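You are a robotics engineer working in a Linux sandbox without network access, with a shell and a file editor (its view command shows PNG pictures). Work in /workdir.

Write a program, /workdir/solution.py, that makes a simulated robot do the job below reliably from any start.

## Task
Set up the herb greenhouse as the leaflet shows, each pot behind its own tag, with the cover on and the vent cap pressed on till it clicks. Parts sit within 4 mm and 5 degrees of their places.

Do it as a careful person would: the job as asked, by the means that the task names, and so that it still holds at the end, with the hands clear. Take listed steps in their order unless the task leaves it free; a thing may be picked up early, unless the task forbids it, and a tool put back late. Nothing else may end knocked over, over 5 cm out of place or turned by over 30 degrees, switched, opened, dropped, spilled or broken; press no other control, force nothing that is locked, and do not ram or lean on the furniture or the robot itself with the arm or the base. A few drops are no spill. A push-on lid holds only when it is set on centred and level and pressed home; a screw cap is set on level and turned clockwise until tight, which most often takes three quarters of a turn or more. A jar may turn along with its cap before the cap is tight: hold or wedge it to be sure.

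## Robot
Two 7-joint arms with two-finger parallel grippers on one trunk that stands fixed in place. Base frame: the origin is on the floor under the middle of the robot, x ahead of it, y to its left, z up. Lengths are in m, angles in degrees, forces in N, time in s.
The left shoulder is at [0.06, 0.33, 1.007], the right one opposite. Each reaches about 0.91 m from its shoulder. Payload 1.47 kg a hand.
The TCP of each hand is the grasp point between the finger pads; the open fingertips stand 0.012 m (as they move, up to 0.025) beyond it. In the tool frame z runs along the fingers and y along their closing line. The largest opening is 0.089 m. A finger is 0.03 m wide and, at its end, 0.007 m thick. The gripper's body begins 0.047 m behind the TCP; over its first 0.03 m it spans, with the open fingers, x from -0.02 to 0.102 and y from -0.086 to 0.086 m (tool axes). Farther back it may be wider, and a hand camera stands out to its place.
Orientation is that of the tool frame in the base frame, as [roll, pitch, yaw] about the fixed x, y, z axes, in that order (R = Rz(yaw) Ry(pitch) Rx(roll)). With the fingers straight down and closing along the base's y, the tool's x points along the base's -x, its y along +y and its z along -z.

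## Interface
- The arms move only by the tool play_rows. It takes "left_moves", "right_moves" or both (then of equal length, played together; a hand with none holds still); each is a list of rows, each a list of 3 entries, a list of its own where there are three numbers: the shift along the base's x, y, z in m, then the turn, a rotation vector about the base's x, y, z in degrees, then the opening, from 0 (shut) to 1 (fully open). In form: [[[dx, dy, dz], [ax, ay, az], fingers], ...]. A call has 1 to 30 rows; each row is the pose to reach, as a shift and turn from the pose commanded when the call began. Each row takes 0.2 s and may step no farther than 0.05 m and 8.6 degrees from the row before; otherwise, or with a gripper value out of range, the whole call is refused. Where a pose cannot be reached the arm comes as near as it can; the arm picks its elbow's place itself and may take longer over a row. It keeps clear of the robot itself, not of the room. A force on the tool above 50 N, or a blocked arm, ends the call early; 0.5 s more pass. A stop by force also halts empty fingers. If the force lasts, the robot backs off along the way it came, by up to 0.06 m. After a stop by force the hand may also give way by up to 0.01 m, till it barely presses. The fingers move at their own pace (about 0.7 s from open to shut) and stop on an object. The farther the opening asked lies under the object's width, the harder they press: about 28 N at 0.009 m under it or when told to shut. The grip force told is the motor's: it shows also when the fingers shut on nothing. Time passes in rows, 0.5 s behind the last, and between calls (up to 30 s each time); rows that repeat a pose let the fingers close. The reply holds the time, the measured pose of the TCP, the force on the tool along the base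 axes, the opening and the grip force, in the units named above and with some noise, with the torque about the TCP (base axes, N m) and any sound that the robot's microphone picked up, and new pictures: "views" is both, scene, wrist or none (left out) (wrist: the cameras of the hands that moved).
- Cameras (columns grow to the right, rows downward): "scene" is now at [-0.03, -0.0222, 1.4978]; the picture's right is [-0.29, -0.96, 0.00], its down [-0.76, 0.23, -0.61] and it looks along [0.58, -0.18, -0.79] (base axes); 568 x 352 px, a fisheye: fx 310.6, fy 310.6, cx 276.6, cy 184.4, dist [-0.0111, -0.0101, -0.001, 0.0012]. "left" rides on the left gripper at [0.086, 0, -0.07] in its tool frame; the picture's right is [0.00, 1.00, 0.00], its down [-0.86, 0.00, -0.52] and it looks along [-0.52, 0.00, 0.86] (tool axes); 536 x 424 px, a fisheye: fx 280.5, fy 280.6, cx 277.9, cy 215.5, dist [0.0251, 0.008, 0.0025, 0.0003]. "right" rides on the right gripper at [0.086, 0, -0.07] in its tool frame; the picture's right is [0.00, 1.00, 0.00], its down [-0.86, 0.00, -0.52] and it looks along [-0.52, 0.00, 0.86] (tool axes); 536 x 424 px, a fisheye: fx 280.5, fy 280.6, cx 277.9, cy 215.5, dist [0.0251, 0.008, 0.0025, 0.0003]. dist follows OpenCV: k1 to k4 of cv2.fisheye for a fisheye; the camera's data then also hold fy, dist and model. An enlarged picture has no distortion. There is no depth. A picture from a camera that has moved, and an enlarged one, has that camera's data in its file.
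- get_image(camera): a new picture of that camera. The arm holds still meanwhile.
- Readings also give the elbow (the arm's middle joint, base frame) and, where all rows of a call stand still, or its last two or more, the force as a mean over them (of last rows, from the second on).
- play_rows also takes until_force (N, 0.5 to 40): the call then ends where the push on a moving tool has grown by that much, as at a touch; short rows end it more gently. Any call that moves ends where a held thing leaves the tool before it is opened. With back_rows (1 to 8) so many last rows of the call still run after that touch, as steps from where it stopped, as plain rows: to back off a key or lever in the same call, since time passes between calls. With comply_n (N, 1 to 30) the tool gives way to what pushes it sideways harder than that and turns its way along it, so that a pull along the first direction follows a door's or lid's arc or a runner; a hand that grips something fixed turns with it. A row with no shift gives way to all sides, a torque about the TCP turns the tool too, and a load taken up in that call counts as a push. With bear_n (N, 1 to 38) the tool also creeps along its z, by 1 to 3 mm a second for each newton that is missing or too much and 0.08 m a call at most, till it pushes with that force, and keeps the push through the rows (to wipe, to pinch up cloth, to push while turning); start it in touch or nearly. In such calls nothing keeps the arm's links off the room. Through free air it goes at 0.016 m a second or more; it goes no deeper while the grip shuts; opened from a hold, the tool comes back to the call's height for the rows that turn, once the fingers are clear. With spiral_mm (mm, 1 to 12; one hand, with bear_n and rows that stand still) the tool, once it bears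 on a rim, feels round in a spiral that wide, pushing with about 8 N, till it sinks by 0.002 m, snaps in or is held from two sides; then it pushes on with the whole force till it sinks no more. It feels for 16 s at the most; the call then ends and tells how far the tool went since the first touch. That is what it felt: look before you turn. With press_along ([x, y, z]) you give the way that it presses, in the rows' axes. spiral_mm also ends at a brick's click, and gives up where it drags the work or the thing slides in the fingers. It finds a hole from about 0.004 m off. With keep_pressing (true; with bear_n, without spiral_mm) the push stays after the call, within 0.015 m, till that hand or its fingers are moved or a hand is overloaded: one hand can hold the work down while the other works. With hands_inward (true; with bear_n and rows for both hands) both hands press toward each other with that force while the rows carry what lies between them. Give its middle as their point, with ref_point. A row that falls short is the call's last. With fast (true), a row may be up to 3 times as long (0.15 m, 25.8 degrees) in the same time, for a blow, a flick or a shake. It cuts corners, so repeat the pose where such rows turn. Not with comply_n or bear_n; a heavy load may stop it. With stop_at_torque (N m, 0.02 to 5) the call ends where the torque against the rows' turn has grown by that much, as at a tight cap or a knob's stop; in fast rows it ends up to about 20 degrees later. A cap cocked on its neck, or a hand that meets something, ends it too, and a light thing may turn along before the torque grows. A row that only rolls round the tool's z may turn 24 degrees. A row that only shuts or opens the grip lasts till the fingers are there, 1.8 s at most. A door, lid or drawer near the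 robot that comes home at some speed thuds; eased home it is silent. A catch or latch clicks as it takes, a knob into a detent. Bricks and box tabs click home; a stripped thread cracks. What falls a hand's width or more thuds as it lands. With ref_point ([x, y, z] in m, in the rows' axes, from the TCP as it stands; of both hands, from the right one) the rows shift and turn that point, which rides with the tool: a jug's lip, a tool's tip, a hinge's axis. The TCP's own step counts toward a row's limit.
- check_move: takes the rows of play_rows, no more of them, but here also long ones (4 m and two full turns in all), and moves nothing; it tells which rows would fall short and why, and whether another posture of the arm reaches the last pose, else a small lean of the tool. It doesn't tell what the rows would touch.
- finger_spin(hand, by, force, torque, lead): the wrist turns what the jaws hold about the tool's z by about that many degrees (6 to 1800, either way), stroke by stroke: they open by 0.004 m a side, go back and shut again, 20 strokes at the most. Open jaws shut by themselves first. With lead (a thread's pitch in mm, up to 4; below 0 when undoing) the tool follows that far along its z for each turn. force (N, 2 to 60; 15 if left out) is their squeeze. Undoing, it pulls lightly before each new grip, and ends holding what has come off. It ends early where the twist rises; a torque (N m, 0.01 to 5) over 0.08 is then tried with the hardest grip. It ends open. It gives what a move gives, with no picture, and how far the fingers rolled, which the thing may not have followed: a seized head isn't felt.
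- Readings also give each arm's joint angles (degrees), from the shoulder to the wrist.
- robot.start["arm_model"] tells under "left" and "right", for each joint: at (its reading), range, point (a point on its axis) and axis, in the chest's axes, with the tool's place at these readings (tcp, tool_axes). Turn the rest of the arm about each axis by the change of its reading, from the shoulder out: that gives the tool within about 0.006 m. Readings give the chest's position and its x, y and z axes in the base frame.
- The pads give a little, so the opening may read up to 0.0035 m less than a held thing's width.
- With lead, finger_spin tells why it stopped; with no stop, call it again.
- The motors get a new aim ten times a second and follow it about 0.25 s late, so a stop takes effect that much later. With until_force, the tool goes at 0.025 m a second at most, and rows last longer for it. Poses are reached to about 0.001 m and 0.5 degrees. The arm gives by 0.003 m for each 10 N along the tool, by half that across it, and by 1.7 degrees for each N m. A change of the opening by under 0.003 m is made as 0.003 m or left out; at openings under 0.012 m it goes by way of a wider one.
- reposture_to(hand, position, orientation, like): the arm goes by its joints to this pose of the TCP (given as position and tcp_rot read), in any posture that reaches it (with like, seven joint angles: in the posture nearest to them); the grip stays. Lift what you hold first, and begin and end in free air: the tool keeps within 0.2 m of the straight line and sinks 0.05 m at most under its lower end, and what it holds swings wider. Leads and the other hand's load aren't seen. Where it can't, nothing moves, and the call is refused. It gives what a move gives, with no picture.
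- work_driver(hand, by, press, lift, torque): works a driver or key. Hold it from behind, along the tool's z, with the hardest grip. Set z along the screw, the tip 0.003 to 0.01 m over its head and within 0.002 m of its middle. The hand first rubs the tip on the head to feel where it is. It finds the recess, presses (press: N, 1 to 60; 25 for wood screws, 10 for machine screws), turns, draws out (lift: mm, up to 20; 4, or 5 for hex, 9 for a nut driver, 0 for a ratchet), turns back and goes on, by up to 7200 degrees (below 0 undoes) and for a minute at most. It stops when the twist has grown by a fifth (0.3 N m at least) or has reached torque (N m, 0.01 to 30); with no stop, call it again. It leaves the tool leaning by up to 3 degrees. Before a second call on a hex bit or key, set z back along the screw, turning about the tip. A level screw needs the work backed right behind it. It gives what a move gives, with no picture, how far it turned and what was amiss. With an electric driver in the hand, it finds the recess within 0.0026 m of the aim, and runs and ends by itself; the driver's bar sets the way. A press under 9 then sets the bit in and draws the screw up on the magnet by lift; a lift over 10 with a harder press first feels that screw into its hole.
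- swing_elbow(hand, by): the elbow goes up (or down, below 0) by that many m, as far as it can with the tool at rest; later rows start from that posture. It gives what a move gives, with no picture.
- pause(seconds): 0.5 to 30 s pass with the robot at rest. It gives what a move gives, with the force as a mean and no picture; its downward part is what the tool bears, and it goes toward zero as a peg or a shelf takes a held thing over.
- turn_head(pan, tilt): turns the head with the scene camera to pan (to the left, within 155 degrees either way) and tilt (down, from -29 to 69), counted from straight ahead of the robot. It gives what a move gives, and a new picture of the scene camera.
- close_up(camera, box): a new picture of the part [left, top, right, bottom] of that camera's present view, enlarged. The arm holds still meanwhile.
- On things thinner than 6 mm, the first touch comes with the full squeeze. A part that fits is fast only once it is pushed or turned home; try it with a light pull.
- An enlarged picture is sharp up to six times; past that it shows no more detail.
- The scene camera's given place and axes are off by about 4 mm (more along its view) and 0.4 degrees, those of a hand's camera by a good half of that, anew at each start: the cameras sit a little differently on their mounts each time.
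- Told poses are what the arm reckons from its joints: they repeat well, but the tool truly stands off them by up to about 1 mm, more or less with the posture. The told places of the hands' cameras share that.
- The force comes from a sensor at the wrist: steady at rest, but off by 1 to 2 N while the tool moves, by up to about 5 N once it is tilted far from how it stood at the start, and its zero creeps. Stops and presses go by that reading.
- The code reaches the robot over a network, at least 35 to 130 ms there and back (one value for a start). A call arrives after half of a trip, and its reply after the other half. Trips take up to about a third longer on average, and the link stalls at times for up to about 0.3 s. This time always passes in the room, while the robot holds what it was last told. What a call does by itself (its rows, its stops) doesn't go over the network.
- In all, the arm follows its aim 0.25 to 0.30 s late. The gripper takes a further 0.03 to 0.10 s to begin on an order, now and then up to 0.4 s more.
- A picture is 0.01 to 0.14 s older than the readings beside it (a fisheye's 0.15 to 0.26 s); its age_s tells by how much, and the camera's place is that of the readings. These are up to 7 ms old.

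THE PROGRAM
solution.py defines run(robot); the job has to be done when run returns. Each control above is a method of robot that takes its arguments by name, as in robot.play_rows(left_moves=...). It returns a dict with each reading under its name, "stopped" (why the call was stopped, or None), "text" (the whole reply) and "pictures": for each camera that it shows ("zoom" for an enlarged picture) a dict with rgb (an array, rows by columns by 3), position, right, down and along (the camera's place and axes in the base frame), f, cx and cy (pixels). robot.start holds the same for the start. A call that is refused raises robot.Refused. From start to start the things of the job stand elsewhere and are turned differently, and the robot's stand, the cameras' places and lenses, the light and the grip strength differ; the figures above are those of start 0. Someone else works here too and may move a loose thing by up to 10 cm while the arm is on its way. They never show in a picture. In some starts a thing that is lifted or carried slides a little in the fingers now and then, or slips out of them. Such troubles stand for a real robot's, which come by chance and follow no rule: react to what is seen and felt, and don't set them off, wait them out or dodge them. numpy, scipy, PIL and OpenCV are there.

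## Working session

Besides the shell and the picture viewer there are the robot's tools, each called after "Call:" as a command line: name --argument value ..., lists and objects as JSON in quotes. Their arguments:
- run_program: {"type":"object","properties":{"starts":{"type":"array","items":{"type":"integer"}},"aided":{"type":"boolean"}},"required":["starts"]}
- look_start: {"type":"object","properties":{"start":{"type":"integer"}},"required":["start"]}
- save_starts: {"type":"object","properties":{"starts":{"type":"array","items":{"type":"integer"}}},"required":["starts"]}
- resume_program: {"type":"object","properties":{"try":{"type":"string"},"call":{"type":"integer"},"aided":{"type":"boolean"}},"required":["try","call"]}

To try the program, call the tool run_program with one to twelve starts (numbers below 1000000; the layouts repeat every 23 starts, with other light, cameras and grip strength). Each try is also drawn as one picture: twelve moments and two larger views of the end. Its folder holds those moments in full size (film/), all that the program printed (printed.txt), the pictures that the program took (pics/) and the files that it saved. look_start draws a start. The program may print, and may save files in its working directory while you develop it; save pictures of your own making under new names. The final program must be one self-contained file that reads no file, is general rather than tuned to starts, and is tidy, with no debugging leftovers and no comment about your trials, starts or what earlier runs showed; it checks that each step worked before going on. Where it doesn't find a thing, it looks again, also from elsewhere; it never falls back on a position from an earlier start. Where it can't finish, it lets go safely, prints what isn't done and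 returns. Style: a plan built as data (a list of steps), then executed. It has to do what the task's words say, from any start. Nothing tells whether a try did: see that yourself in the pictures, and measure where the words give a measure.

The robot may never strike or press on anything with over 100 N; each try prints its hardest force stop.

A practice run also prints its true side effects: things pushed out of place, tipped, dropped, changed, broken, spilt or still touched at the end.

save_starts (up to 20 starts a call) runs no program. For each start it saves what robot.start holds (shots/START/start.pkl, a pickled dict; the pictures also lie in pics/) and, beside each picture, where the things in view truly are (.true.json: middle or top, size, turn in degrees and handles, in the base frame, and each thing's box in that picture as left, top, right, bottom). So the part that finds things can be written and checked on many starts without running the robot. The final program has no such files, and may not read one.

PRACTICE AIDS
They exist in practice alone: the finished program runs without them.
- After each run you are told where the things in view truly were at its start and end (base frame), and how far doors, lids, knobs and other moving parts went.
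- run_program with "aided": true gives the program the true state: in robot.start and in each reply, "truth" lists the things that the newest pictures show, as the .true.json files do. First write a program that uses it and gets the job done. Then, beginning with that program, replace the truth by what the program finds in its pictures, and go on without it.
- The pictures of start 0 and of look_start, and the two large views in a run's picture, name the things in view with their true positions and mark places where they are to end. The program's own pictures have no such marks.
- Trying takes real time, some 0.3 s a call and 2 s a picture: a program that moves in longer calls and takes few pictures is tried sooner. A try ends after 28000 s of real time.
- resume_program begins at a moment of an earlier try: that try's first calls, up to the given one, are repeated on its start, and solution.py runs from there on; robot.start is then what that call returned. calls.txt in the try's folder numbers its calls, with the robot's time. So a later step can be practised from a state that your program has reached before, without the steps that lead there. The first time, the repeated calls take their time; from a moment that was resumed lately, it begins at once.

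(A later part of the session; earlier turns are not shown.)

```bash
cd /workdir && awk '/=== PUT cover/{f=1} f' runs/035_start34/log.txt | head -75 | cut -c1-190
```

```text
[186 316.2] === PUT cover
[187 322.2]  . l play 20 [ 449.8  528.1 1050.3] w 0.044 g 0.1 F [ 0.3  0.3 -0.5] [-32 -15   2 122   6  65 -32]  
[188 323.1]  . l repo 0 [ 449.9  528.1 1050.3] w 0.044 g 0.1 F [ 0.2  0.1 -0.3] [-32 -15   2 122   6  65 -32]  
[189 328.2]  . r play 22 [688.2  89.2 931.8] w 0.0888 g 0.1 F [ 0.6 -0.2  0.3] [ 16  42  24  77 -25  35  14]  
[190 328.2]  calibrate 0.99 [ 3.   0.9 -4.2 -0.1  0.  -0.1]
[191 328.2]  search trough 1.00 rest 0 [718.8 108.4 740. ] y-7.9 t0.0 | err [-0.2  0.4  0. ] yaw 0.1 true tilt 0
[192 332.1]  . r play 14 [ 685.3 -266.8  961.1] w 0.0888 g 0.1 F [0.2 0.  0.2] [-10  21  18  96  -9  49   5]  
[193 332.1]  search cover 0.94 rest 0 [ 676.9 -270.4  750. ] y-89.3 t0.0 | err [-1.1 -0.4  0.5] yaw -0.3 true tilt 0
[193 332.1]  TAKE cover seat 0.26 r [-44.3  35.    0.    0. ] -> [718.8 108.4 793.7] y-7.9 t0.0
[194 336.0]   . r play 13 [ 673.7 -267.7  908.8] w 0.05 g 0.1 F [ 0.   0.  -0.1] [ 15  21  -3 107 -46  41  90]  
[195 336.0]  take cover sup 0.95 seen 1.00 moved [ 0.2  0.3 -0.2  0.   0.   0.1] | err [-0.8 -0.   0.3] yaw -0.3 true tilt 0
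[195 336.0]     check sup 1.00 seen 1.00
[196 339.8]  . r play 15 [ 674.1 -267.   858.8] w 0.05 g 0.0 F [-0.3 -0.2  0. ] [ 14  26  -2 108 -51  37  96]  
[197 341.2]  . r play 2 [ 674.1 -267.1  858.8] w 0.028 g 23.6 F [-0.2 -0.1  0.2] [ 14  26  -2 108 -51  37  96]  
[198 342.9]  . r play 5 [ 673.7 -266.8  889. ] w 0.028 g 22.8 F [-0.3  0.  -1.7] [ 13  23  -1 108 -48  39  93]  
[199 347.3]  . r play 19 [715.5 105.3 967.6] w 0.028 g 23.0 F [ 0.7 -0.2 -1.1] [ 13  47  31  68 -30  36  11]  
[200 347.3]  load(1) cover sup 0.99 seen 0.86 moved [ 0.2  0.3 -0.8  0.1 -0.   0. ] | err [-0.  -0.6 -0.8] yaw -0.2 true tilt 0
[200 347.3]   search trough 0.41 rest 0 [749.4 197.9 740. ] y-8.8 t0.0 | err [30.4 89.9  0. ] yaw -0.8 true tilt 0
[200 347.3]  trough trough sup 0.68 seen 0.71 moved [ 0.1  0.   0.   0.   0.  -0. ] | err [-0.1  0.5  0. ] yaw 0.1 true tilt 0
[201 349.6]  . r play 6 [716.  105.3 963.8] w 0.028 g 22.7 F [ 0.5 -0.2 -0.7] [ 13  47  31  68 -30  36  11]  
[202 349.6]  load(1) cover sup 0.97 seen 0.85 moved [-0.2  0.1 -0.3  0.1  0.1 -0.1] | err [-0.6  0.  -0.9] yaw 0.0 true tilt 0
[203 353.2]  . r play 14 [715.  106.4 916.5] w 0.028 g 23.1 F [ 0.4  0.  -0.9] [ 13  50  30  71 -34  31  14]  
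[203 353.2]  trim cover [0.74, 0.85, 0.45]
[204 354.2]   . r play 2 [715.4 105.5 916.6] w 0.028 g 22.9 F [ 0.6  0.1 -0.9] [ 13  50  30  71 -34  31  14]  
[204 354.2]  trim left [0.34, 0.33, 0.35] calls 1
[205 356.9]  . r play 12 [716.  105.8 903. ] w 0.028 g 23.1 F [ 0.5 -0.2  0.9] [ 13  51  30  72 -35  29  14] stopped in row 10 (right hand): the force on the tool changed by as mu 
[205 356.9]  let go cover over seat [ 0.6  0.4 -0.9]
[206 358.1]   . r play 2 [716.  105.8 903. ] w 0.05 g 0.2 F [0.5 0.  0.3] [ 13  51  30  72 -35  29  14]  
[207 360.0]   . r play 6 [715.2 105.6 953. ] w 0.05 g 0.1 F [ 0.6 -0.2  0.4] [ 13  48  32  69 -32  35  12]  
[208 360.0] seated cover sup 1.00 seen 1.00 moved [ 0.5 -0.2  0.3  0.   0.  -0.1] | err [-0.7 -0.8 -0.5] yaw 0.0 true tilt 0
[209 361.6]  . r play 2 [715.1 105.9 952.9] w 0.0 g 18.6 F [ 0.7 -0.2  0.3] [ 13  48  31  69 -32  35  12]  
[210 364.7]  . r play 12 [721.5 143.  908.7] w 0.0 g 18.3 F [ 0.2 -0.2  0.2] [ 44  72 -10  25 -20  61  57]  
[211 367.0]  . r play 10 [721.5 142.7 897.4] w 0.0 g 18.4 F [ 0.3 -0.7  0.7] [ 46  70 -15  32 -16  57  57] stopped in row 8 (right hand): the force on the tool changed by as muc 
[211 367.0] touch -1.2
[212 368.4] . r play 6 [719.7 142.4 923.4] w 0.0 g 19.4 F [ 0.1 -0.2  0. ] [ 45  73 -15  22 -15  63  56]  
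[212 368.4] === RECOVER
[213 369.7]  . r play 8 [718.5 140.4 939.2] w 0.0 g 18.8 F [ 0.5 -0.3  0.4] [ 45  72 -16  22 -14  64  55]  
[213 369.7] === LOOK OVER
[214 369.7]  seated basil pot sup 0.96 seen 0.94 moved [ 0.  -2.6  0.7  0.1  0.1 -0.1] | err [-0.1 -0.1  0.4] yaw 0.0 true tilt 0
[216 375.5]   . r play 24 [ 449.4 -527.7 1049.5] w 0.0 g 18.5 F [ 0.2 -0.1  0.2] [ 16 -20 -39 121 -10  66 -19]  
[217 377.3]   . r repo 0 [ 450.5 -527.9 1049.8] w 0.0 g 19.0 F [ 0.3 -0.1  0.5] [-30 -15   0 121   6  65 -32]  
[218 382.4]   . r play 22 [739.6  30.  918.2] w 0.0884 g 0.1 F [0.6 0.  0.3] [ 15  45  19  73 -17  34   3]  
[219 382.4]  seated chives pot sup 0.68 seen 1.00 moved [-0.4 -2.  -0.  -0.   0.1  0. ] | err [-0.3 -0.7 -0.3] yaw 0.0 true tilt 0
[219 382.4]  seated chives pot sup 0.53 seen 0.80 moved [-0.7 -2.2 -0.8 -0.5  0.4  1. ] | err [-0.3 -0.6 -1.1] yaw 0.0 true tilt 0
[220 382.4]  seated sage pot sup 0.86 seen 1.00 moved [-1.1 -2.1 -0.2  0.  -0.1 -0.1] | err [-0.8 -1.1 -0.5] yaw 0.0 true tilt 0
[221 382.4]  seated basil tag sup 0.96 seen 0.86 moved [-1.2 -0.4 -3.4  0.   0.   0.1] | err [-1.1  1.  -3.2] yaw 0.2 true tilt 0
[223 385.7]   . r play 10 [622.  159.  905.9] w 0.0884 g 0.0 F [ 0.5 -0.1  0.4] [ 31  46  17  68 -19  48  16]  
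[224 385.7]   TROUBLE in check_seated the chives tag does not sit in its place
[224 385.7]  seated chives tag sup 0.18 seen 0.48 moved [ 0.6 -0.1 -0.3  0.   0.   0. ] | err [-0.1  1.1 -0.1] yaw 0.1 true tilt 0
[224 385.7]  seated chives tag sup 0.11 seen 0.82 moved [-0.2 -1.3  0.6  0.   0.  -0.1] | err [-0.9 -0.1  0.8] yaw 0.0 true tilt 0
[224 385.7]  === PUT chives tag
[225 388.0]   . r play 7 [649.9 148.6 932.2] w 0.0884 g 0.0 F [ 0.4 -0.1  0.5] [ 28  42  17  76 -23  35  19]  
[226 388.0]   search trough 0.91 rest 0 [718.3 107.9 740. ] y-7.9 t0.0 | err [-0.7 -0.1  0. ] yaw 0.1 true tilt 0
[227 390.3]   . r play 7 [660.6 102.5 914.2] w 0.0884 g 0.0 F [ 0.5 -0.1  0.3] [ 22  42  20  78 -20  38  11]  
[228 390.3]   search chives tag 0.54 rest 0 [679.7 108.  750. ] y-5.3 t0.0 | err [ -4.3  -5.  -32. ] yaw 2.7 true tilt 0
[229 395.0]    . r play 7 [704.2  41.5 906.9] w 0.0884 g 0.1 F [0.4 0.  0.3] [ 17  46  20  68 -17  48   2]  
[231 397.6]    . r play 9 [616.2 150.3 901.3] w 0.0884 g 0.1 F [0.5 0.  0.3] [ 29  41  17  80 -22  37  19]  
[232 397.6]    search chives tag 0.60 rest 13 [664.3 117.3 770.9] y-7.3 t16.6 | err [-12.5   4.1 -12.1] yaw 0.7 true tilt 0
[232 397.6]    search chives tag 0.39 rest 9 [656.3 124.1 900. ] y171.8 t118.6 | err [-24.1  32.8  81.1] yaw -0.2 true tilt 0
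[232 397.6]   closer chives tag 0.59 rest 0 [665.3 117.9 737.7] y-7.9 t0.0 | err [-18.7   4.9 -44.3] yaw 0.1 true tilt 0
[232 397.6]   TROUBLE in put no hand can get at the chives tag
[232 397.6]  TROUBLE in look_over no hand can get at the chives tag
[232 397.6] === RECOVER
[233 404.9]  . r play 5 [616.1 150.7 921. ] w 0.0884 g 0.0 F [ 0.6 -0.1  0.2] [ 29  40  18  79 -22  39  19]  
[233 404.9] === LOOK OVER
[234 404.9]  seated basil pot sup 0.87 seen 1.00 moved [ 0.6 -2.6 -0.4 -0.   0.2  0.7] | err [-0.  -0.6 -0.7] yaw 0.0 true tilt 0
[236 407.9]   . r play 10 [739.9  29.4 917.2] w 0.0884 g 0.0 F [ 0.4 -0.1  0.3] [ 14  46  20  73 -17  34   3]  
[237 407.9]  seated chives pot sup 0.68 seen 1.00 moved [ 0.1 -1.3  0.   0.   0.2 -0.1] | err [-0.3 -0.6 -0.3] yaw 0.0 true tilt 0
[237 407.9]  seated chives pot sup 0.40 seen 1.00 moved [ 0.6 -2.  -0.9 -0.4 -0.  -0.1] | err [ 0.1 -1.  -1.2] yaw 0.0 true tilt 0
[238 407.9]  seated sage pot sup 0.85 seen 1.00 moved [-0.6 -1.3 -0.2  0.1 -0.1 -0.1] | err [-0.8 -0.9 -0.5] yaw 0.0 true tilt 0
[239 407.9]  seated basil tag sup 0.96 seen 0.86 moved [-0.9  0.4 -3.5  0.   0.   0.1] | err [-1.3  1.3 -3.3] yaw 0.2 true tilt 0
[241 411.3]   . r play 10 [622.9 158.6 902.7] w 0.0884 g 0.0 F [ 0.5 -0.1  0.4] [ 30  47  18  68 -19  48  16]  
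[242 411.3]   TROUBLE in check_seated the chives tag does not sit in its place
[242 411.3]  seated chives tag sup 0.21 seen 0.49 moved [ 0.8 -0.1 -0.4  0.   0.   0.1] | err [-0.3  0.5 -0.2] yaw 0.1 true tilt 0
[242 411.3]  seated chives tag sup 0.05 seen 0.82 moved [ 0.6 -1.   0.6  0.   0.  -0.2] | err [-0.6 -0.4  0.8] yaw -0.1 true tilt 0
```

```bash
cd /workdir; ls; wc -l src/*.py; cat mk.sh mkd.sh ed.py
```

```text
ba.py
common.py
dbg.py
dev.py
ds.py
e1.py
e10.py
e2.py
e3.py
e4.py
e5.py
e6.py
e7.py
e8.py
e9.py
ed.py
fing.py
geo.py
kin.py
lib0.py
mk.sh
mkd.sh
mont.py
mv.py
old
pd.py
pics
runs
shots
solution.py
src
start0
sv.py
t.py
t2.py
t3.py
tc.py
tc2.py
tc3.py
tmp
tsurvey.py
zcfg.py
zdbg.py
zhooks.py
zinj.py
zprobe.py
   19 src/a_head.py
  127 src/b_geom.py
  103 src/d_view.py
  130 src/e_fit.py
  243 src/f_parts.py
  191 src/g_arm.py
  686 src/h_job.py
   47 src/i_plan.py
 1546 total
#!/bin/bash
cat "$@" > /workdir/solution.py
#!/bin/bash
cd /workdir; cat src/*.py zdbg.py zhooks.py "$@" > solution.py; python3 -c "import ast;ast.parse(open('solution.py').read())"
def sub(f,a,b):
    s=open(f).read(); assert s.count(a)==1,(f,s.count(a),a); open(f,'w').write(s.replace(a,b))
def cut(f,a,b,new):
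    s=open(f).read(); i=s.index(a); j=s.index(b,i) if b else len(s); open(f,'w').write(s[:i]+new+s[j:])
H='src/h_job.py'; P='src/f_parts.py'; A='src/g_arm.py'; V='src/d_view.py'; G='src/b_geom.py'; F='src/e_fit.py'; L='src/i_plan.py'
```

```bash
cd /workdir; cat src/a_head.py src/b_geom.py src/d_view.py
```

```text
"""Sets up the herb greenhouse: deck, pots, tags, cover and vent cap.

Lengths are in m and angles in degrees. A pose is a 4 x 4 matrix in the base frame.
"""
from collections import namedtuple
from contextlib import suppress
from copy import copy
from itertools import product

import cv2
import numpy as np
from numpy.linalg import inv, norm
from scipy.spatial import ConvexHull
from scipy.spatial.transform import Rotation


class Trouble(Exception):
    """Something did not go as meant; the step may be tried again."""


# ---------------------------------------------------------------- geometry

UP = np.array([0.0, 0.0, 1.0])


def unit(vectors):
    return vectors / np.maximum(norm(vectors, axis=-1, keepdims=True), 1e-12)


def dot(a, b):
    return np.sum(a * b, axis=-1, keepdims=True)


def pose_of(position=(0, 0, 0), rotation=np.eye(3)):
    pose = np.eye(4)
    pose[:3, :3], pose[:3, 3] = rotation, position
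    return pose


def turn(vector):
    return Rotation.from_rotvec(vector, degrees=True).as_matrix()


def turn_vector(rotation):
    return Rotation.from_matrix(rotation).as_rotvec(degrees=True)


def upright(position, yaw=0.0):
    return pose_of(position, turn(yaw * UP))


def place(pose, points):
    """Points of a pose's frame in the base frame; for a stack of poses, a stack of them."""
    turned = np.asarray(points, float) @ np.swapaxes(pose[..., :3, :3], -1, -2)
    return turned + (pose[:3, 3] if pose.ndim == 2 else pose[:, None, :3, 3])


def shifted(pose, shift):
    return pose_of(pose[:3, 3] + shift, pose[:3, :3])


def nudged(pose, step, pivot=(0, 0, 0)):
    """The pose shifted by step[:3] and turned by step[3:] about a point of its own frame."""
    rotation = turn(step[3:]) @ pose[:3, :3]
    return pose_of(place(pose, pivot) + step[:3] - rotation @ pivot, rotation)


def between(start, goal):
    """The step that nudges start to goal."""
    return np.append(goal[:3, 3] - start[:3, 3], turn_vector(goal[:3, :3] @ start[:3, :3].T))


def heading(vector):
    return float(np.degrees(np.arctan2(vector[1], vector[0])))


def yaw_of(pose):
    return heading(pose[:3, 0])


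def tilt_of(pose):
    return float(np.degrees(np.arccos(np.clip(pose[2, 2], -1, 1))))


def nearest(angle, to, period):
    return to + (angle - to + period / 2) % period - period / 2


def apart(a, b):
    """Level distance between two poses."""
    return float(norm(a[:2, 3] - b[:2, 3]))


def circle(radius, z, x=0.0, y=0.0, count=36):
    a = np.linspace(0, 2 * np.pi, count, endpoint=False)
    return np.stack([x + radius * np.cos(a), y + radius * np.sin(a), np.full(count, z)], 1)


def box(xs, ys, zs):
    return np.array([(x, y, z) for x in xs for y in ys for z in zs], float)


def rectangle(length, width, z, x=0.0, y=0.0):
    return box((x - length / 2, x + length / 2), (y - width / 2, y + width / 2), (z,))


def cylinder(radius, low, high):
    return np.vstack([circle(radius, low), circle(radius, high)])


def rounded(length, width, radius, heights):
    return np.vstack([circle(radius, z, x, y, 12) for z in heights
                      for x, y, _ in rectangle(length - 2 * radius, width - 2 * radius, 0)])


def skin(solids, spacing):
    """Points all over the faces of convex bodies."""
    patches = []
    for body in solids:
        for face in body[ConvexHull(body).simplices]:
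            steps = np.linspace(0, 1, int(norm(face - np.roll(face, 1, 0), axis=1).max() / spacing) + 2)
            patches.append(np.array([(a, b, 1 - a - b) for a in steps for b in steps if a + b < 1.0001]) @ face)
    points = np.vstack(list(solids) + patches)
    kept = np.unique(np.round(points / spacing), axis=0, return_index=True)[1]
    return points[np.union1d(kept, [points.argmin(0), points.argmax(0)])]


class Relief:
    """A map of how high things stand over the table, each widened by a margin."""

    CELL, CORNER, SIZE = 0.002, (0.1, -1.0), (550, 1000)

    def __init__(self, bodies, floor, margin=0.0):
        top = np.full(self.SIZE, floor, np.float32)
        for body in sorted(bodies, key=lambda body: body[:, 2].max()):
            corners = np.int32(16 * (body[:, :2] - self.CORNER)[:, ::-1] / self.CELL)
            cv2.fillConvexPoly(top, cv2.convexHull(corners), max(floor, body[:, 2].max()), shift=4)
        self.top = cv2.dilate(top, cv2.getStructuringElement(cv2.MORPH_ELLIPSE, (2 * int(margin / self.CELL) + 1,) * 2))

    def under(self, points):
        cells = np.clip(np.rint((points[..., :2] - self.CORNER) / self.CELL), 0, np.subtract(self.SIZE, 1)).astype(int)
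        return self.top[cells[..., 0], cells[..., 1]]

    def gap(self, points):
        """How far a body's points could sink before one of them touches."""
        return (points[..., 2] - self.under(points)).min(-1)

# ---------------------------------------------------------------- pictures

class View:
    """A picture, its camera's pose, and the convex bodies that hide parts of it."""

    def __init__(self, picture, pose=None, blockers=()):
        self.rgb = np.asarray(picture["rgb"], np.float32)
        axes = np.array([picture["right"], picture["down"], picture["along"]], float).T
        self.pose = pose_of(picture["position"], axes) if pose is None else pose
        self.focal = np.array([picture["f"], picture.get("fy", picture["f"])], float)
        self.middle = np.array([picture["cx"], picture["cy"]], float)
        self.dist = picture["dist"] if picture.get("model") == "fisheye" else None
        self.from_afar = pose is None
        self.blockers = list(blockers)
        self.fields = {}

    def past(self, bodies):
        """The same view with more bodies in the way."""
        other = copy(self)
        other.blockers = self.blockers + list(bodies)
        return other

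    def flat(self, points):
        """Points on the camera's unit plane."""
        local = (np.asarray(points, float) - self.pose[:3, 3]) @ self.pose[:3, :3]
        return local[..., :2] / np.maximum(local[..., 2:], 1e-4)

    def project(self, points):
        flat = self.flat(points)
        if self.dist is not None:
            radius = np.maximum(norm(flat, axis=-1, keepdims=True), 1e-9)
            angle = np.arctan(radius)
            flat = flat * angle * (1 + sum(k * angle ** (2 * i + 2) for i, k in enumerate(self.dist))) / radius
        return flat * self.focal + self.middle

    def slid(self, pose, level):
        """A pose moved along the line of sight to a height."""
        ray = (pose - self.pose)[:3, 3]
        return shifted(pose, ray * (level - pose[2, 3]) / ray[2])

    def pixel_size(self, point):
        return float(norm(point - self.pose[:3, 3]) / self.focal[0])

    def hull(self, points):
        """Indices of the points that make a convex body's outline, clockwise in the picture."""
        return cv2.convexHull((1000 * self.flat(points)).astype(np.float32), returnPoints=False)[:, 0]

    def covered(self, points, body, margin=0.0):
        """Which points lie within the outline of a convex body, widened by margin pixels."""
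        corners = self.flat(body[self.hull(body)])
        sides = np.roll(corners, -1, 0) - corners
        outward = sides[:, ::-1] * (1, -1) / np.maximum(norm(sides, axis=1, keepdims=True), 1e-12)
        beyond = self.flat(points) @ outward.T - (corners * outward).sum(1)
        return beyond.max(-1) * self.focal[0] < margin

    def shows(self, points, margin=3.0):
        pixels = self.project(points)
        seen = ((pixels > margin) & (pixels < np.array(self.rgb.shape[1::-1]) - 1 - margin)).all(-1)
        for body in self.blockers:
            seen &= ~self.covered(points, body, margin)
        return seen

    def field(self, name):
        if name not in self.fields:
            self.fields[name] = FIELDS[name](cv2.GaussianBlur(self.rgb, (0, 0), 0.8)).astype(np.float32)
        return self.fields[name]


def sample(image, pixels):
    pixels = np.asarray(pixels, np.float32)
    grid = pixels.reshape(-1, pixels.shape[-2], 2)
    values = cv2.remap(image, grid[..., 0], grid[..., 1], cv2.INTER_LINEAR, borderMode=cv2.BORDER_REPLICATE)
    return values.reshape(pixels.shape[:-1] + image.shape[2:])


def share(rgb, weights):
    """A mix of the colour channels, relative to the brightness."""
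    return rgb @ np.array(weights, np.float32) / (rgb.mean(-1) + 25)


FIELDS = {
    "bright": lambda rgb: rgb.max(-1) / 150,
    "light": lambda rgb: rgb.mean(-1) / 150,
    "dark": lambda rgb: -rgb.max(-1) / 150,
    "white": lambda rgb: rgb.min(-1) / 120,
    "not white": lambda rgb: -rgb.min(-1) / 120,
    "grey": lambda rgb: share(rgb, (-1.5, 0, 1.5)) - rgb.mean(-1) / 200,
    "green": lambda rgb: share(rgb, (-1, 1, 0)),
    "red": lambda rgb: share(rgb, (1.5, -2.7, 1.2)),
    "yellow": lambda rgb: share(rgb, (-1.5, 3, -1.5)),
    "blue": lambda rgb: share(rgb, (-0.7, 0, 0.7)),
}


# Each tint's red and blue, less its green, relative to the brightness.
PAINTS = {"red": (0.5, -0.27), "yellow": (0.15, -0.48), "green": (-0.28, -0.3), "blue": (-0.08, 0.2)}
TINTS = {**PAINTS, "wood": (0.18, -0.23), "pale": (0.02, -0.04)}


def has_tint(rgb, name):
    chroma = np.stack([share(rgb, (1, -1, 0)), share(rgb, (0, -1, 1))], -1)
    return norm(chroma[..., None, :] - list(TINTS.values()), axis=-1).argmin(-1) == list(TINTS).index(name)
```

```bash
cd /workdir; cat src/g_arm.py src/i_plan.py
```

```text
# ---------------------------------------------------------------- the arms

FULL_OPENING, FINGER_HALF_WIDTH = 0.0888, 0.015
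UPPER_ARM, FOREARM, WRIST_OFFSET, HAND_LENGTH = 0.2977, 0.351, 0.076, 0.2468
ELBOW_UP, TRIMS = (0, 20, 0, 90, 0, 50, 0), 6
CAMERA_MOUNT = pose_of((0.0857, 0.0, -0.0703), turn((0, -31.15, 0)) @ turn((0, 0, 90)))
FINGER_SKIN = skin([box((-0.015, 0.015), (0, 0.007), (-0.006, 0)), box((-0.015, 0.015), (0, 0.011), (-0.04, -0.006))], 0.005)
FINGER_SKIN = np.vstack([FINGER_SKIN, skin([box((-0.018, 0.018), (0, 0.03), (-0.075, -0.034))], 0.012)])
PALM_SKIN = np.vstack([skin([box((-0.02, 0.102), (-0.086, 0.086), (-0.077, -0.047))], 0.018),
                       skin([box((-0.05, 0.11), (-0.07, 0.07), (-0.25, -0.077))], 0.035)])
# The straight edges of an open finger as the hand's camera sees them, in the tool frame.
FINGER_EDGES = np.array([
    [[12.0, -69.8, -45.4], [12.0, -62.1, -37.7]], [[15.0, -53.0, -29.0], [15.0, -52.9, -11.9]],
    [[15.0, -51.9, -2.4], [15.0, -51.9, 10.3]], [[15.0, -51.0, 10.25], [15.0, -47.2, 10.25]],
    [[9.4, -44.3, 10.2], [-10.5, -44.3, 10.15]], [[-14.2, -44.3, 7.5], [-14.2, -44.3, -22.6]]]) / 1000


def lean(azimuth, tilt, roll=0.0):
    """Tool axes with the fingers down, leaning by tilt toward azimuth, and the camera on that side."""
    return Rotation.from_euler("ZXY", (azimuth, roll, -tilt), degrees=True).as_matrix() * (1, -1, -1)


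def lean_of(tool):
    azimuth, roll, pitch = Rotation.from_matrix(tool[:3, :3] * (1, -1, -1)).as_euler("ZXY", degrees=True)
    return np.array([azimuth, -pitch, roll])


def finger_length(width):
    """How far the fingertips stand beyond the TCP at an opening."""
    return float(np.sqrt(0.055 ** 2 - (width / 2 - 0.009) ** 2) - 0.030)


def pinch(point, width, depth, azimuth, tilt, roll=0.0, off=0.0):
    """The tool pose that has the fingertips' low corner depth under point.

    At point's height, it lies off the middle of the pads by that share of their breadth.
    """
    level, axes = lean(azimuth, 0, roll), lean(azimuth, tilt, roll)
    way, slope = (1 if tilt >= 0 else -1), np.tan(np.radians(abs(tilt) + 0.01))
    behind = depth * slope
    ahead = min(depth / slope, 2 * FINGER_HALF_WIDTH * np.hypot(1, slope) - behind)
    corner = point + level @ (way * (behind - ahead) / 2 + off * (behind + ahead), 0, depth)
    return pose_of(corner - axes @ (-way * FINGER_HALF_WIDTH, 0, finger_length(width)), axes)


def hand_points(*widths):
    """Points all over the hand, with the fingers at each of the widths, in the tool frame."""
    finger = np.vstack([FINGER_SKIN + (0, width / 2, finger_length(width)) for width in widths])
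    return np.vstack([finger, finger * (1, -1, 1), PALM_SKIN])


def close_up(robot, camera, wide, points):
    """A picture of the part of a wide view that holds the points, enlarged where that is possible."""
    pixels = wide.project(points)
    size = np.array(wide.rgb.shape[1::-1])
    half = int(max(np.ptp(pixels, axis=0).max() / 2, 46))
    if half > 0.4 * size[1]:
        return robot.get_image(camera=camera)["pictures"][camera]
    middle = np.clip((pixels.min(0) + pixels.max(0)) / 2, half, size - half).astype(int)
    return robot.close_up(camera=camera, box=np.append(middle - half, middle + half).tolist())["pictures"]["zoom"]


class Arm:
    def __init__(self, robot, side):
        self.robot, self.side = robot, side
        self.shoulder = np.add(robot.start["chest position"], robot.start["arm_model"][side]["point"][1])
        self.home = pose_of((0.45, 1.6 * self.shoulder[1], 1.05), lean(0, 10))
        self.lens = View(robot.start["pictures"][side])
        self.mount, self.mount_support = CAMERA_MOUNT, 0.0
        self.load = self.hold = self.held = None
        self.stuck = False
        self.read(robot.start)
        self.aim, self.opening = self.pose, self.width

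    def read(self, reply):
        axes = Rotation.from_euler("xyz", reply[self.side + "_tcp_rot"], degrees=True).as_matrix()
        self.pose = pose_of(reply[self.side + "_position"], axes)
        self.width, self.joints = reply[self.side + "_width"], reply[self.side + "_joint angles"]
        self.force = np.array(reply.get(self.side + "_mean force", reply[self.side + "_wrist_force"]))
        if self.load:
            self.load.pose = self.pose @ self.held
        return reply

    def strain(self, tool):
        """How awkward a pose, or each of a stack, is with the elbow up: 0 if easy, over 1 if hardly reached."""
        along = tool[..., :3, 2]
        flange, elbow = tool[..., :3, 3] - HAND_LENGTH * along, self.shoulder
        for _ in range(3):
            side = unit(elbow - flange - dot(elbow - flange, along) * along)
            wrist = flange + WRIST_OFFSET * side
            reach, line = norm(wrist - self.shoulder, axis=-1, keepdims=True), unit(wrist - self.shoulder)
            run = np.clip((reach ** 2 + UPPER_ARM ** 2 - FOREARM ** 2) / (2 * reach), -UPPER_ARM, UPPER_ARM)
            elbow = self.shoulder + run * line + np.sqrt(UPPER_ARM ** 2 - run ** 2) * unit(UP - line[..., 2:] * line)
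        bend, twist = np.degrees(np.arccos(np.clip([dot(unit(wrist - elbow), along), -dot(side, tool[..., :3, 0])], -1, 1)))
        excess = [(reach - 0.6) / 0.04, (reach - 0.63) / 0.008, (0.35 - reach) / 0.05, (38 - bend) / 20,
                  (twist - 80) / 110, (twist - 140) / 15, (TABLE + 0.12 - wrist[..., 2:]) / 0.04]
        return (np.maximum(excess, 0) ** 2).sum(0)[..., 0]

    def effort(self, tool):
        """The strain of coming down to a pose."""
        return np.maximum(self.strain(tool), self.strain(pose_of(0.07 * UP) @ tool))

    def contorted(self):
        """Whether the arm has been stopped, or its wrist is nearly straight or has flipped over."""
        return self.stuck or self.joints[5] < 12 or abs(self.joints[4]) > 70

    def posture(self, tool):
        """A pose's position and lean, with the azimuth counted the way that the wrist can turn."""
        azimuth, tilt, roll = lean_of(tool)
        return np.array([*tool[:3, 3], nearest(azimuth, heading(tool[:3, 3] - self.shoulder), 360), tilt, roll])

    def send(self, steps, **options):
        fingers = float(np.clip(self.opening / FULL_OPENING, 0, 1))
        rows = [[step[:3].tolist(), step[3:].tolist(), fingers] for step in steps]
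        return self.read(self.robot.play_rows(**{self.side + "_moves": rows}, **options))

    def play(self, poses, **options):
        """Plays one call's poses and tells whether it ended at a touch that was asked for."""
        stopped = self.send([between(self.aim, pose) for pose in poses], **options)["stopped"] or ""
        miss = between(poses[-1], self.pose)
        arrived = not stopped and norm(miss[:3]) < 0.0015 and norm(miss[3:]) < 1
        self.aim = nudged(poses[-1], 0.3 * miss) if arrived else self.pose
        if self.load and ("left the tool" in stopped or self.width < self.hold.width / 3):
            part, self.load = self.load, None
            raise Trouble(f"the {part.name} slipped out of the fingers")
        if "as much as was asked" in stopped:
            return True
        if stopped or norm(miss[:3]) > 0.008 or norm(miss[3:]) > 4:
            self.stuck = True
            raise Trouble(f"the {self.side} arm fell short of its aim ({stopped or 'out of reach'})")
        return False

    def move(self, *path, step=0.045, settle=2, **options):
        """Goes along straight lines through the path's poses, easing in and out; True after a touch."""
        path = (self.aim,) + path
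        legs = [between(a, b) for a, b in zip(path, path[1:])]
        marks = np.cumsum([0] + [max(norm(leg[:3]) / step, norm(leg[3:]) / 7.5, 1e-6) for leg in legs])
        rows = np.arange(1, int(marks[-1]) + 4)
        pace = np.cumsum(np.minimum(3, np.minimum(rows, rows[::-1])))
        poses = []
        for at in np.interp(pace / pace[-1] * marks[-1], marks, range(len(marks))):
            leg = min(int(at), len(legs) - 1)
            poses.append(nudged(path[leg], (at - leg) * legs[leg]))
        poses += [path[-1]] * settle
        return any(self.play(call, **options) for call in np.array_split(poses, (len(poses) + 29) // 30))

    def trim(self, goal, within=0.0004):
        """Makes up for small misses till, seen from above, all of the load is that near to where goal has it."""
        points = place(self.held, self.load.skin)
        for _ in range(TRIMS):
            if np.abs(place(goal, points) - place(self.pose, points))[:, :2].max() > within:
                self.play([nudged(self.aim, 0.8 * between(self.pose, goal))] * 2)

    def rise(self, height):
        self.move(shifted(self.aim, height * UP), step=0.02, settle=1)

    def grip(self, opening):
        self.opening = opening
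        self.play([self.aim] * 2)

    def go_home(self):
        angles = Rotation.from_matrix(self.home[:3, :3]).as_euler("xyz", degrees=True)
        self.read(self.robot.reposture_to(hand=self.side, position=self.home[:3, 3].tolist(),
                                          orientation=angles.tolist(), like=list(ELBOW_UP)))
        self.aim, self.stuck = self.pose, False

    def look(self, points=None):
        """The hand camera's view, enlarged round the points if there are any."""
        self.lens.pose = self.pose @ self.mount
        if points is None:
            picture = self.robot.get_image(camera=self.side)["pictures"][self.side]
        else:
            picture = close_up(self.robot, self.side, self.lens, points)
        half, tip = self.width / 2, finger_length(self.width) - 0.0015
        bodies = [box((-0.03, 0.035), (-0.05, 0.05), (-0.08, -0.047))]
        for s in (1, -1):
            bodies.append(box((-FINGER_HALF_WIDTH, FINGER_HALF_WIDTH), (s * half, s * (half + 0.009)), (-0.05, tip)))
            bodies.append(box((-0.018, 0.018), (s * (half + 0.006), s * (half + 0.03)), (-0.06, tip - 0.034)))
        return View(picture, self.pose @ self.mount, [place(self.pose, body) for body in bodies])

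    def calibrate(self, view):
        """Finds how the camera sits on the hand from where a wide view has the open fingers."""
        bare = copy(view)
        bare.blockers = []
        edges = [Outline("dark", e, True) for edge in FINGER_EDGES for e in (edge, edge[::-1] * (1, -1, 1))]
        found = fit([bare], self.pose, edges, [0.004] * 3 + [0.2] * 3, (0.005, 0.002, 0.001, 0.0005))
        if found.support > self.mount_support:
            self.mount, self.mount_support = inv(found.pose) @ view.pose, found.support
            view.pose = self.pose @ self.mount


# ---------------------------------------------------------------- the plan

# After a failed try, the plan goes on from so many steps back.
Step = namedtuple("Step", "title action check parts back", defaults=[0])
POTS, TAGS = ([f"{herb} {kind}" for herb in HERBS] for kind in ("pot", "tag"))
ALL = ["trough", *POTS, "cap", *TAGS, "cover", "deck"]
PLAN = [
    Step("find the parts", Job.find_all, Job.check_found, ALL),
    Step("read the leaflet", Job.read_leaflet, Job.check_found, ["trough"]),
    Step("look closely at each part", Job.find_each, Job.check_found, ALL),
    Step("lay the deck in the trough", Job.put, Job.check_seated, ["deck"]),
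    *(Step(f"hang the {pot} in its hole", Job.put, Job.check_seated, [pot]) for pot in POTS),
    *(Step(f"stick the {tag} in its slot", Job.put, Job.check_seated, [tag]) for tag in TAGS),
    Step("look over the pots and tags", Job.look_over, Job.check_placed, POTS + TAGS),
    Step("put the cover on", Job.put, Job.check_closed, ["cover"], back=1),
    Step("set the cap on the vent", Job.put, Job.check_seated, ["cap"]),
    Step("press the cap till it clicks", Job.press, Job.check_clicked, ["cap"], back=1),
]
TRIES = 9


def attempt(job, title, parts, *actions):
    """Runs the actions on the parts and tells whether all went well."""
    try:
        for action in actions:
            action(job, *(job.parts[name] for name in parts))
    except (Trouble, job.robot.Refused) as trouble:
        print(f"{title}: {trouble}")
        return False
    return True


def run(robot):
    job, index, failures = Job(robot), 0, [0] * len(PLAN)
    while index < len(PLAN) and max(failures) < TRIES:
        step = PLAN[index]
        if attempt(job, step.title, step.parts, step.action, step.check):
            index += 1
        else:
            attempt(job, "freeing the hand", [], Job.recover)
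            failures[index] += 1
            index -= step.back
    attempt(job, "parking", [], Job.park)
    undone = [step.title for step in PLAN[index:]]
    print("Not done: " + "; ".join(undone) if undone else "The greenhouse is set up.")
```

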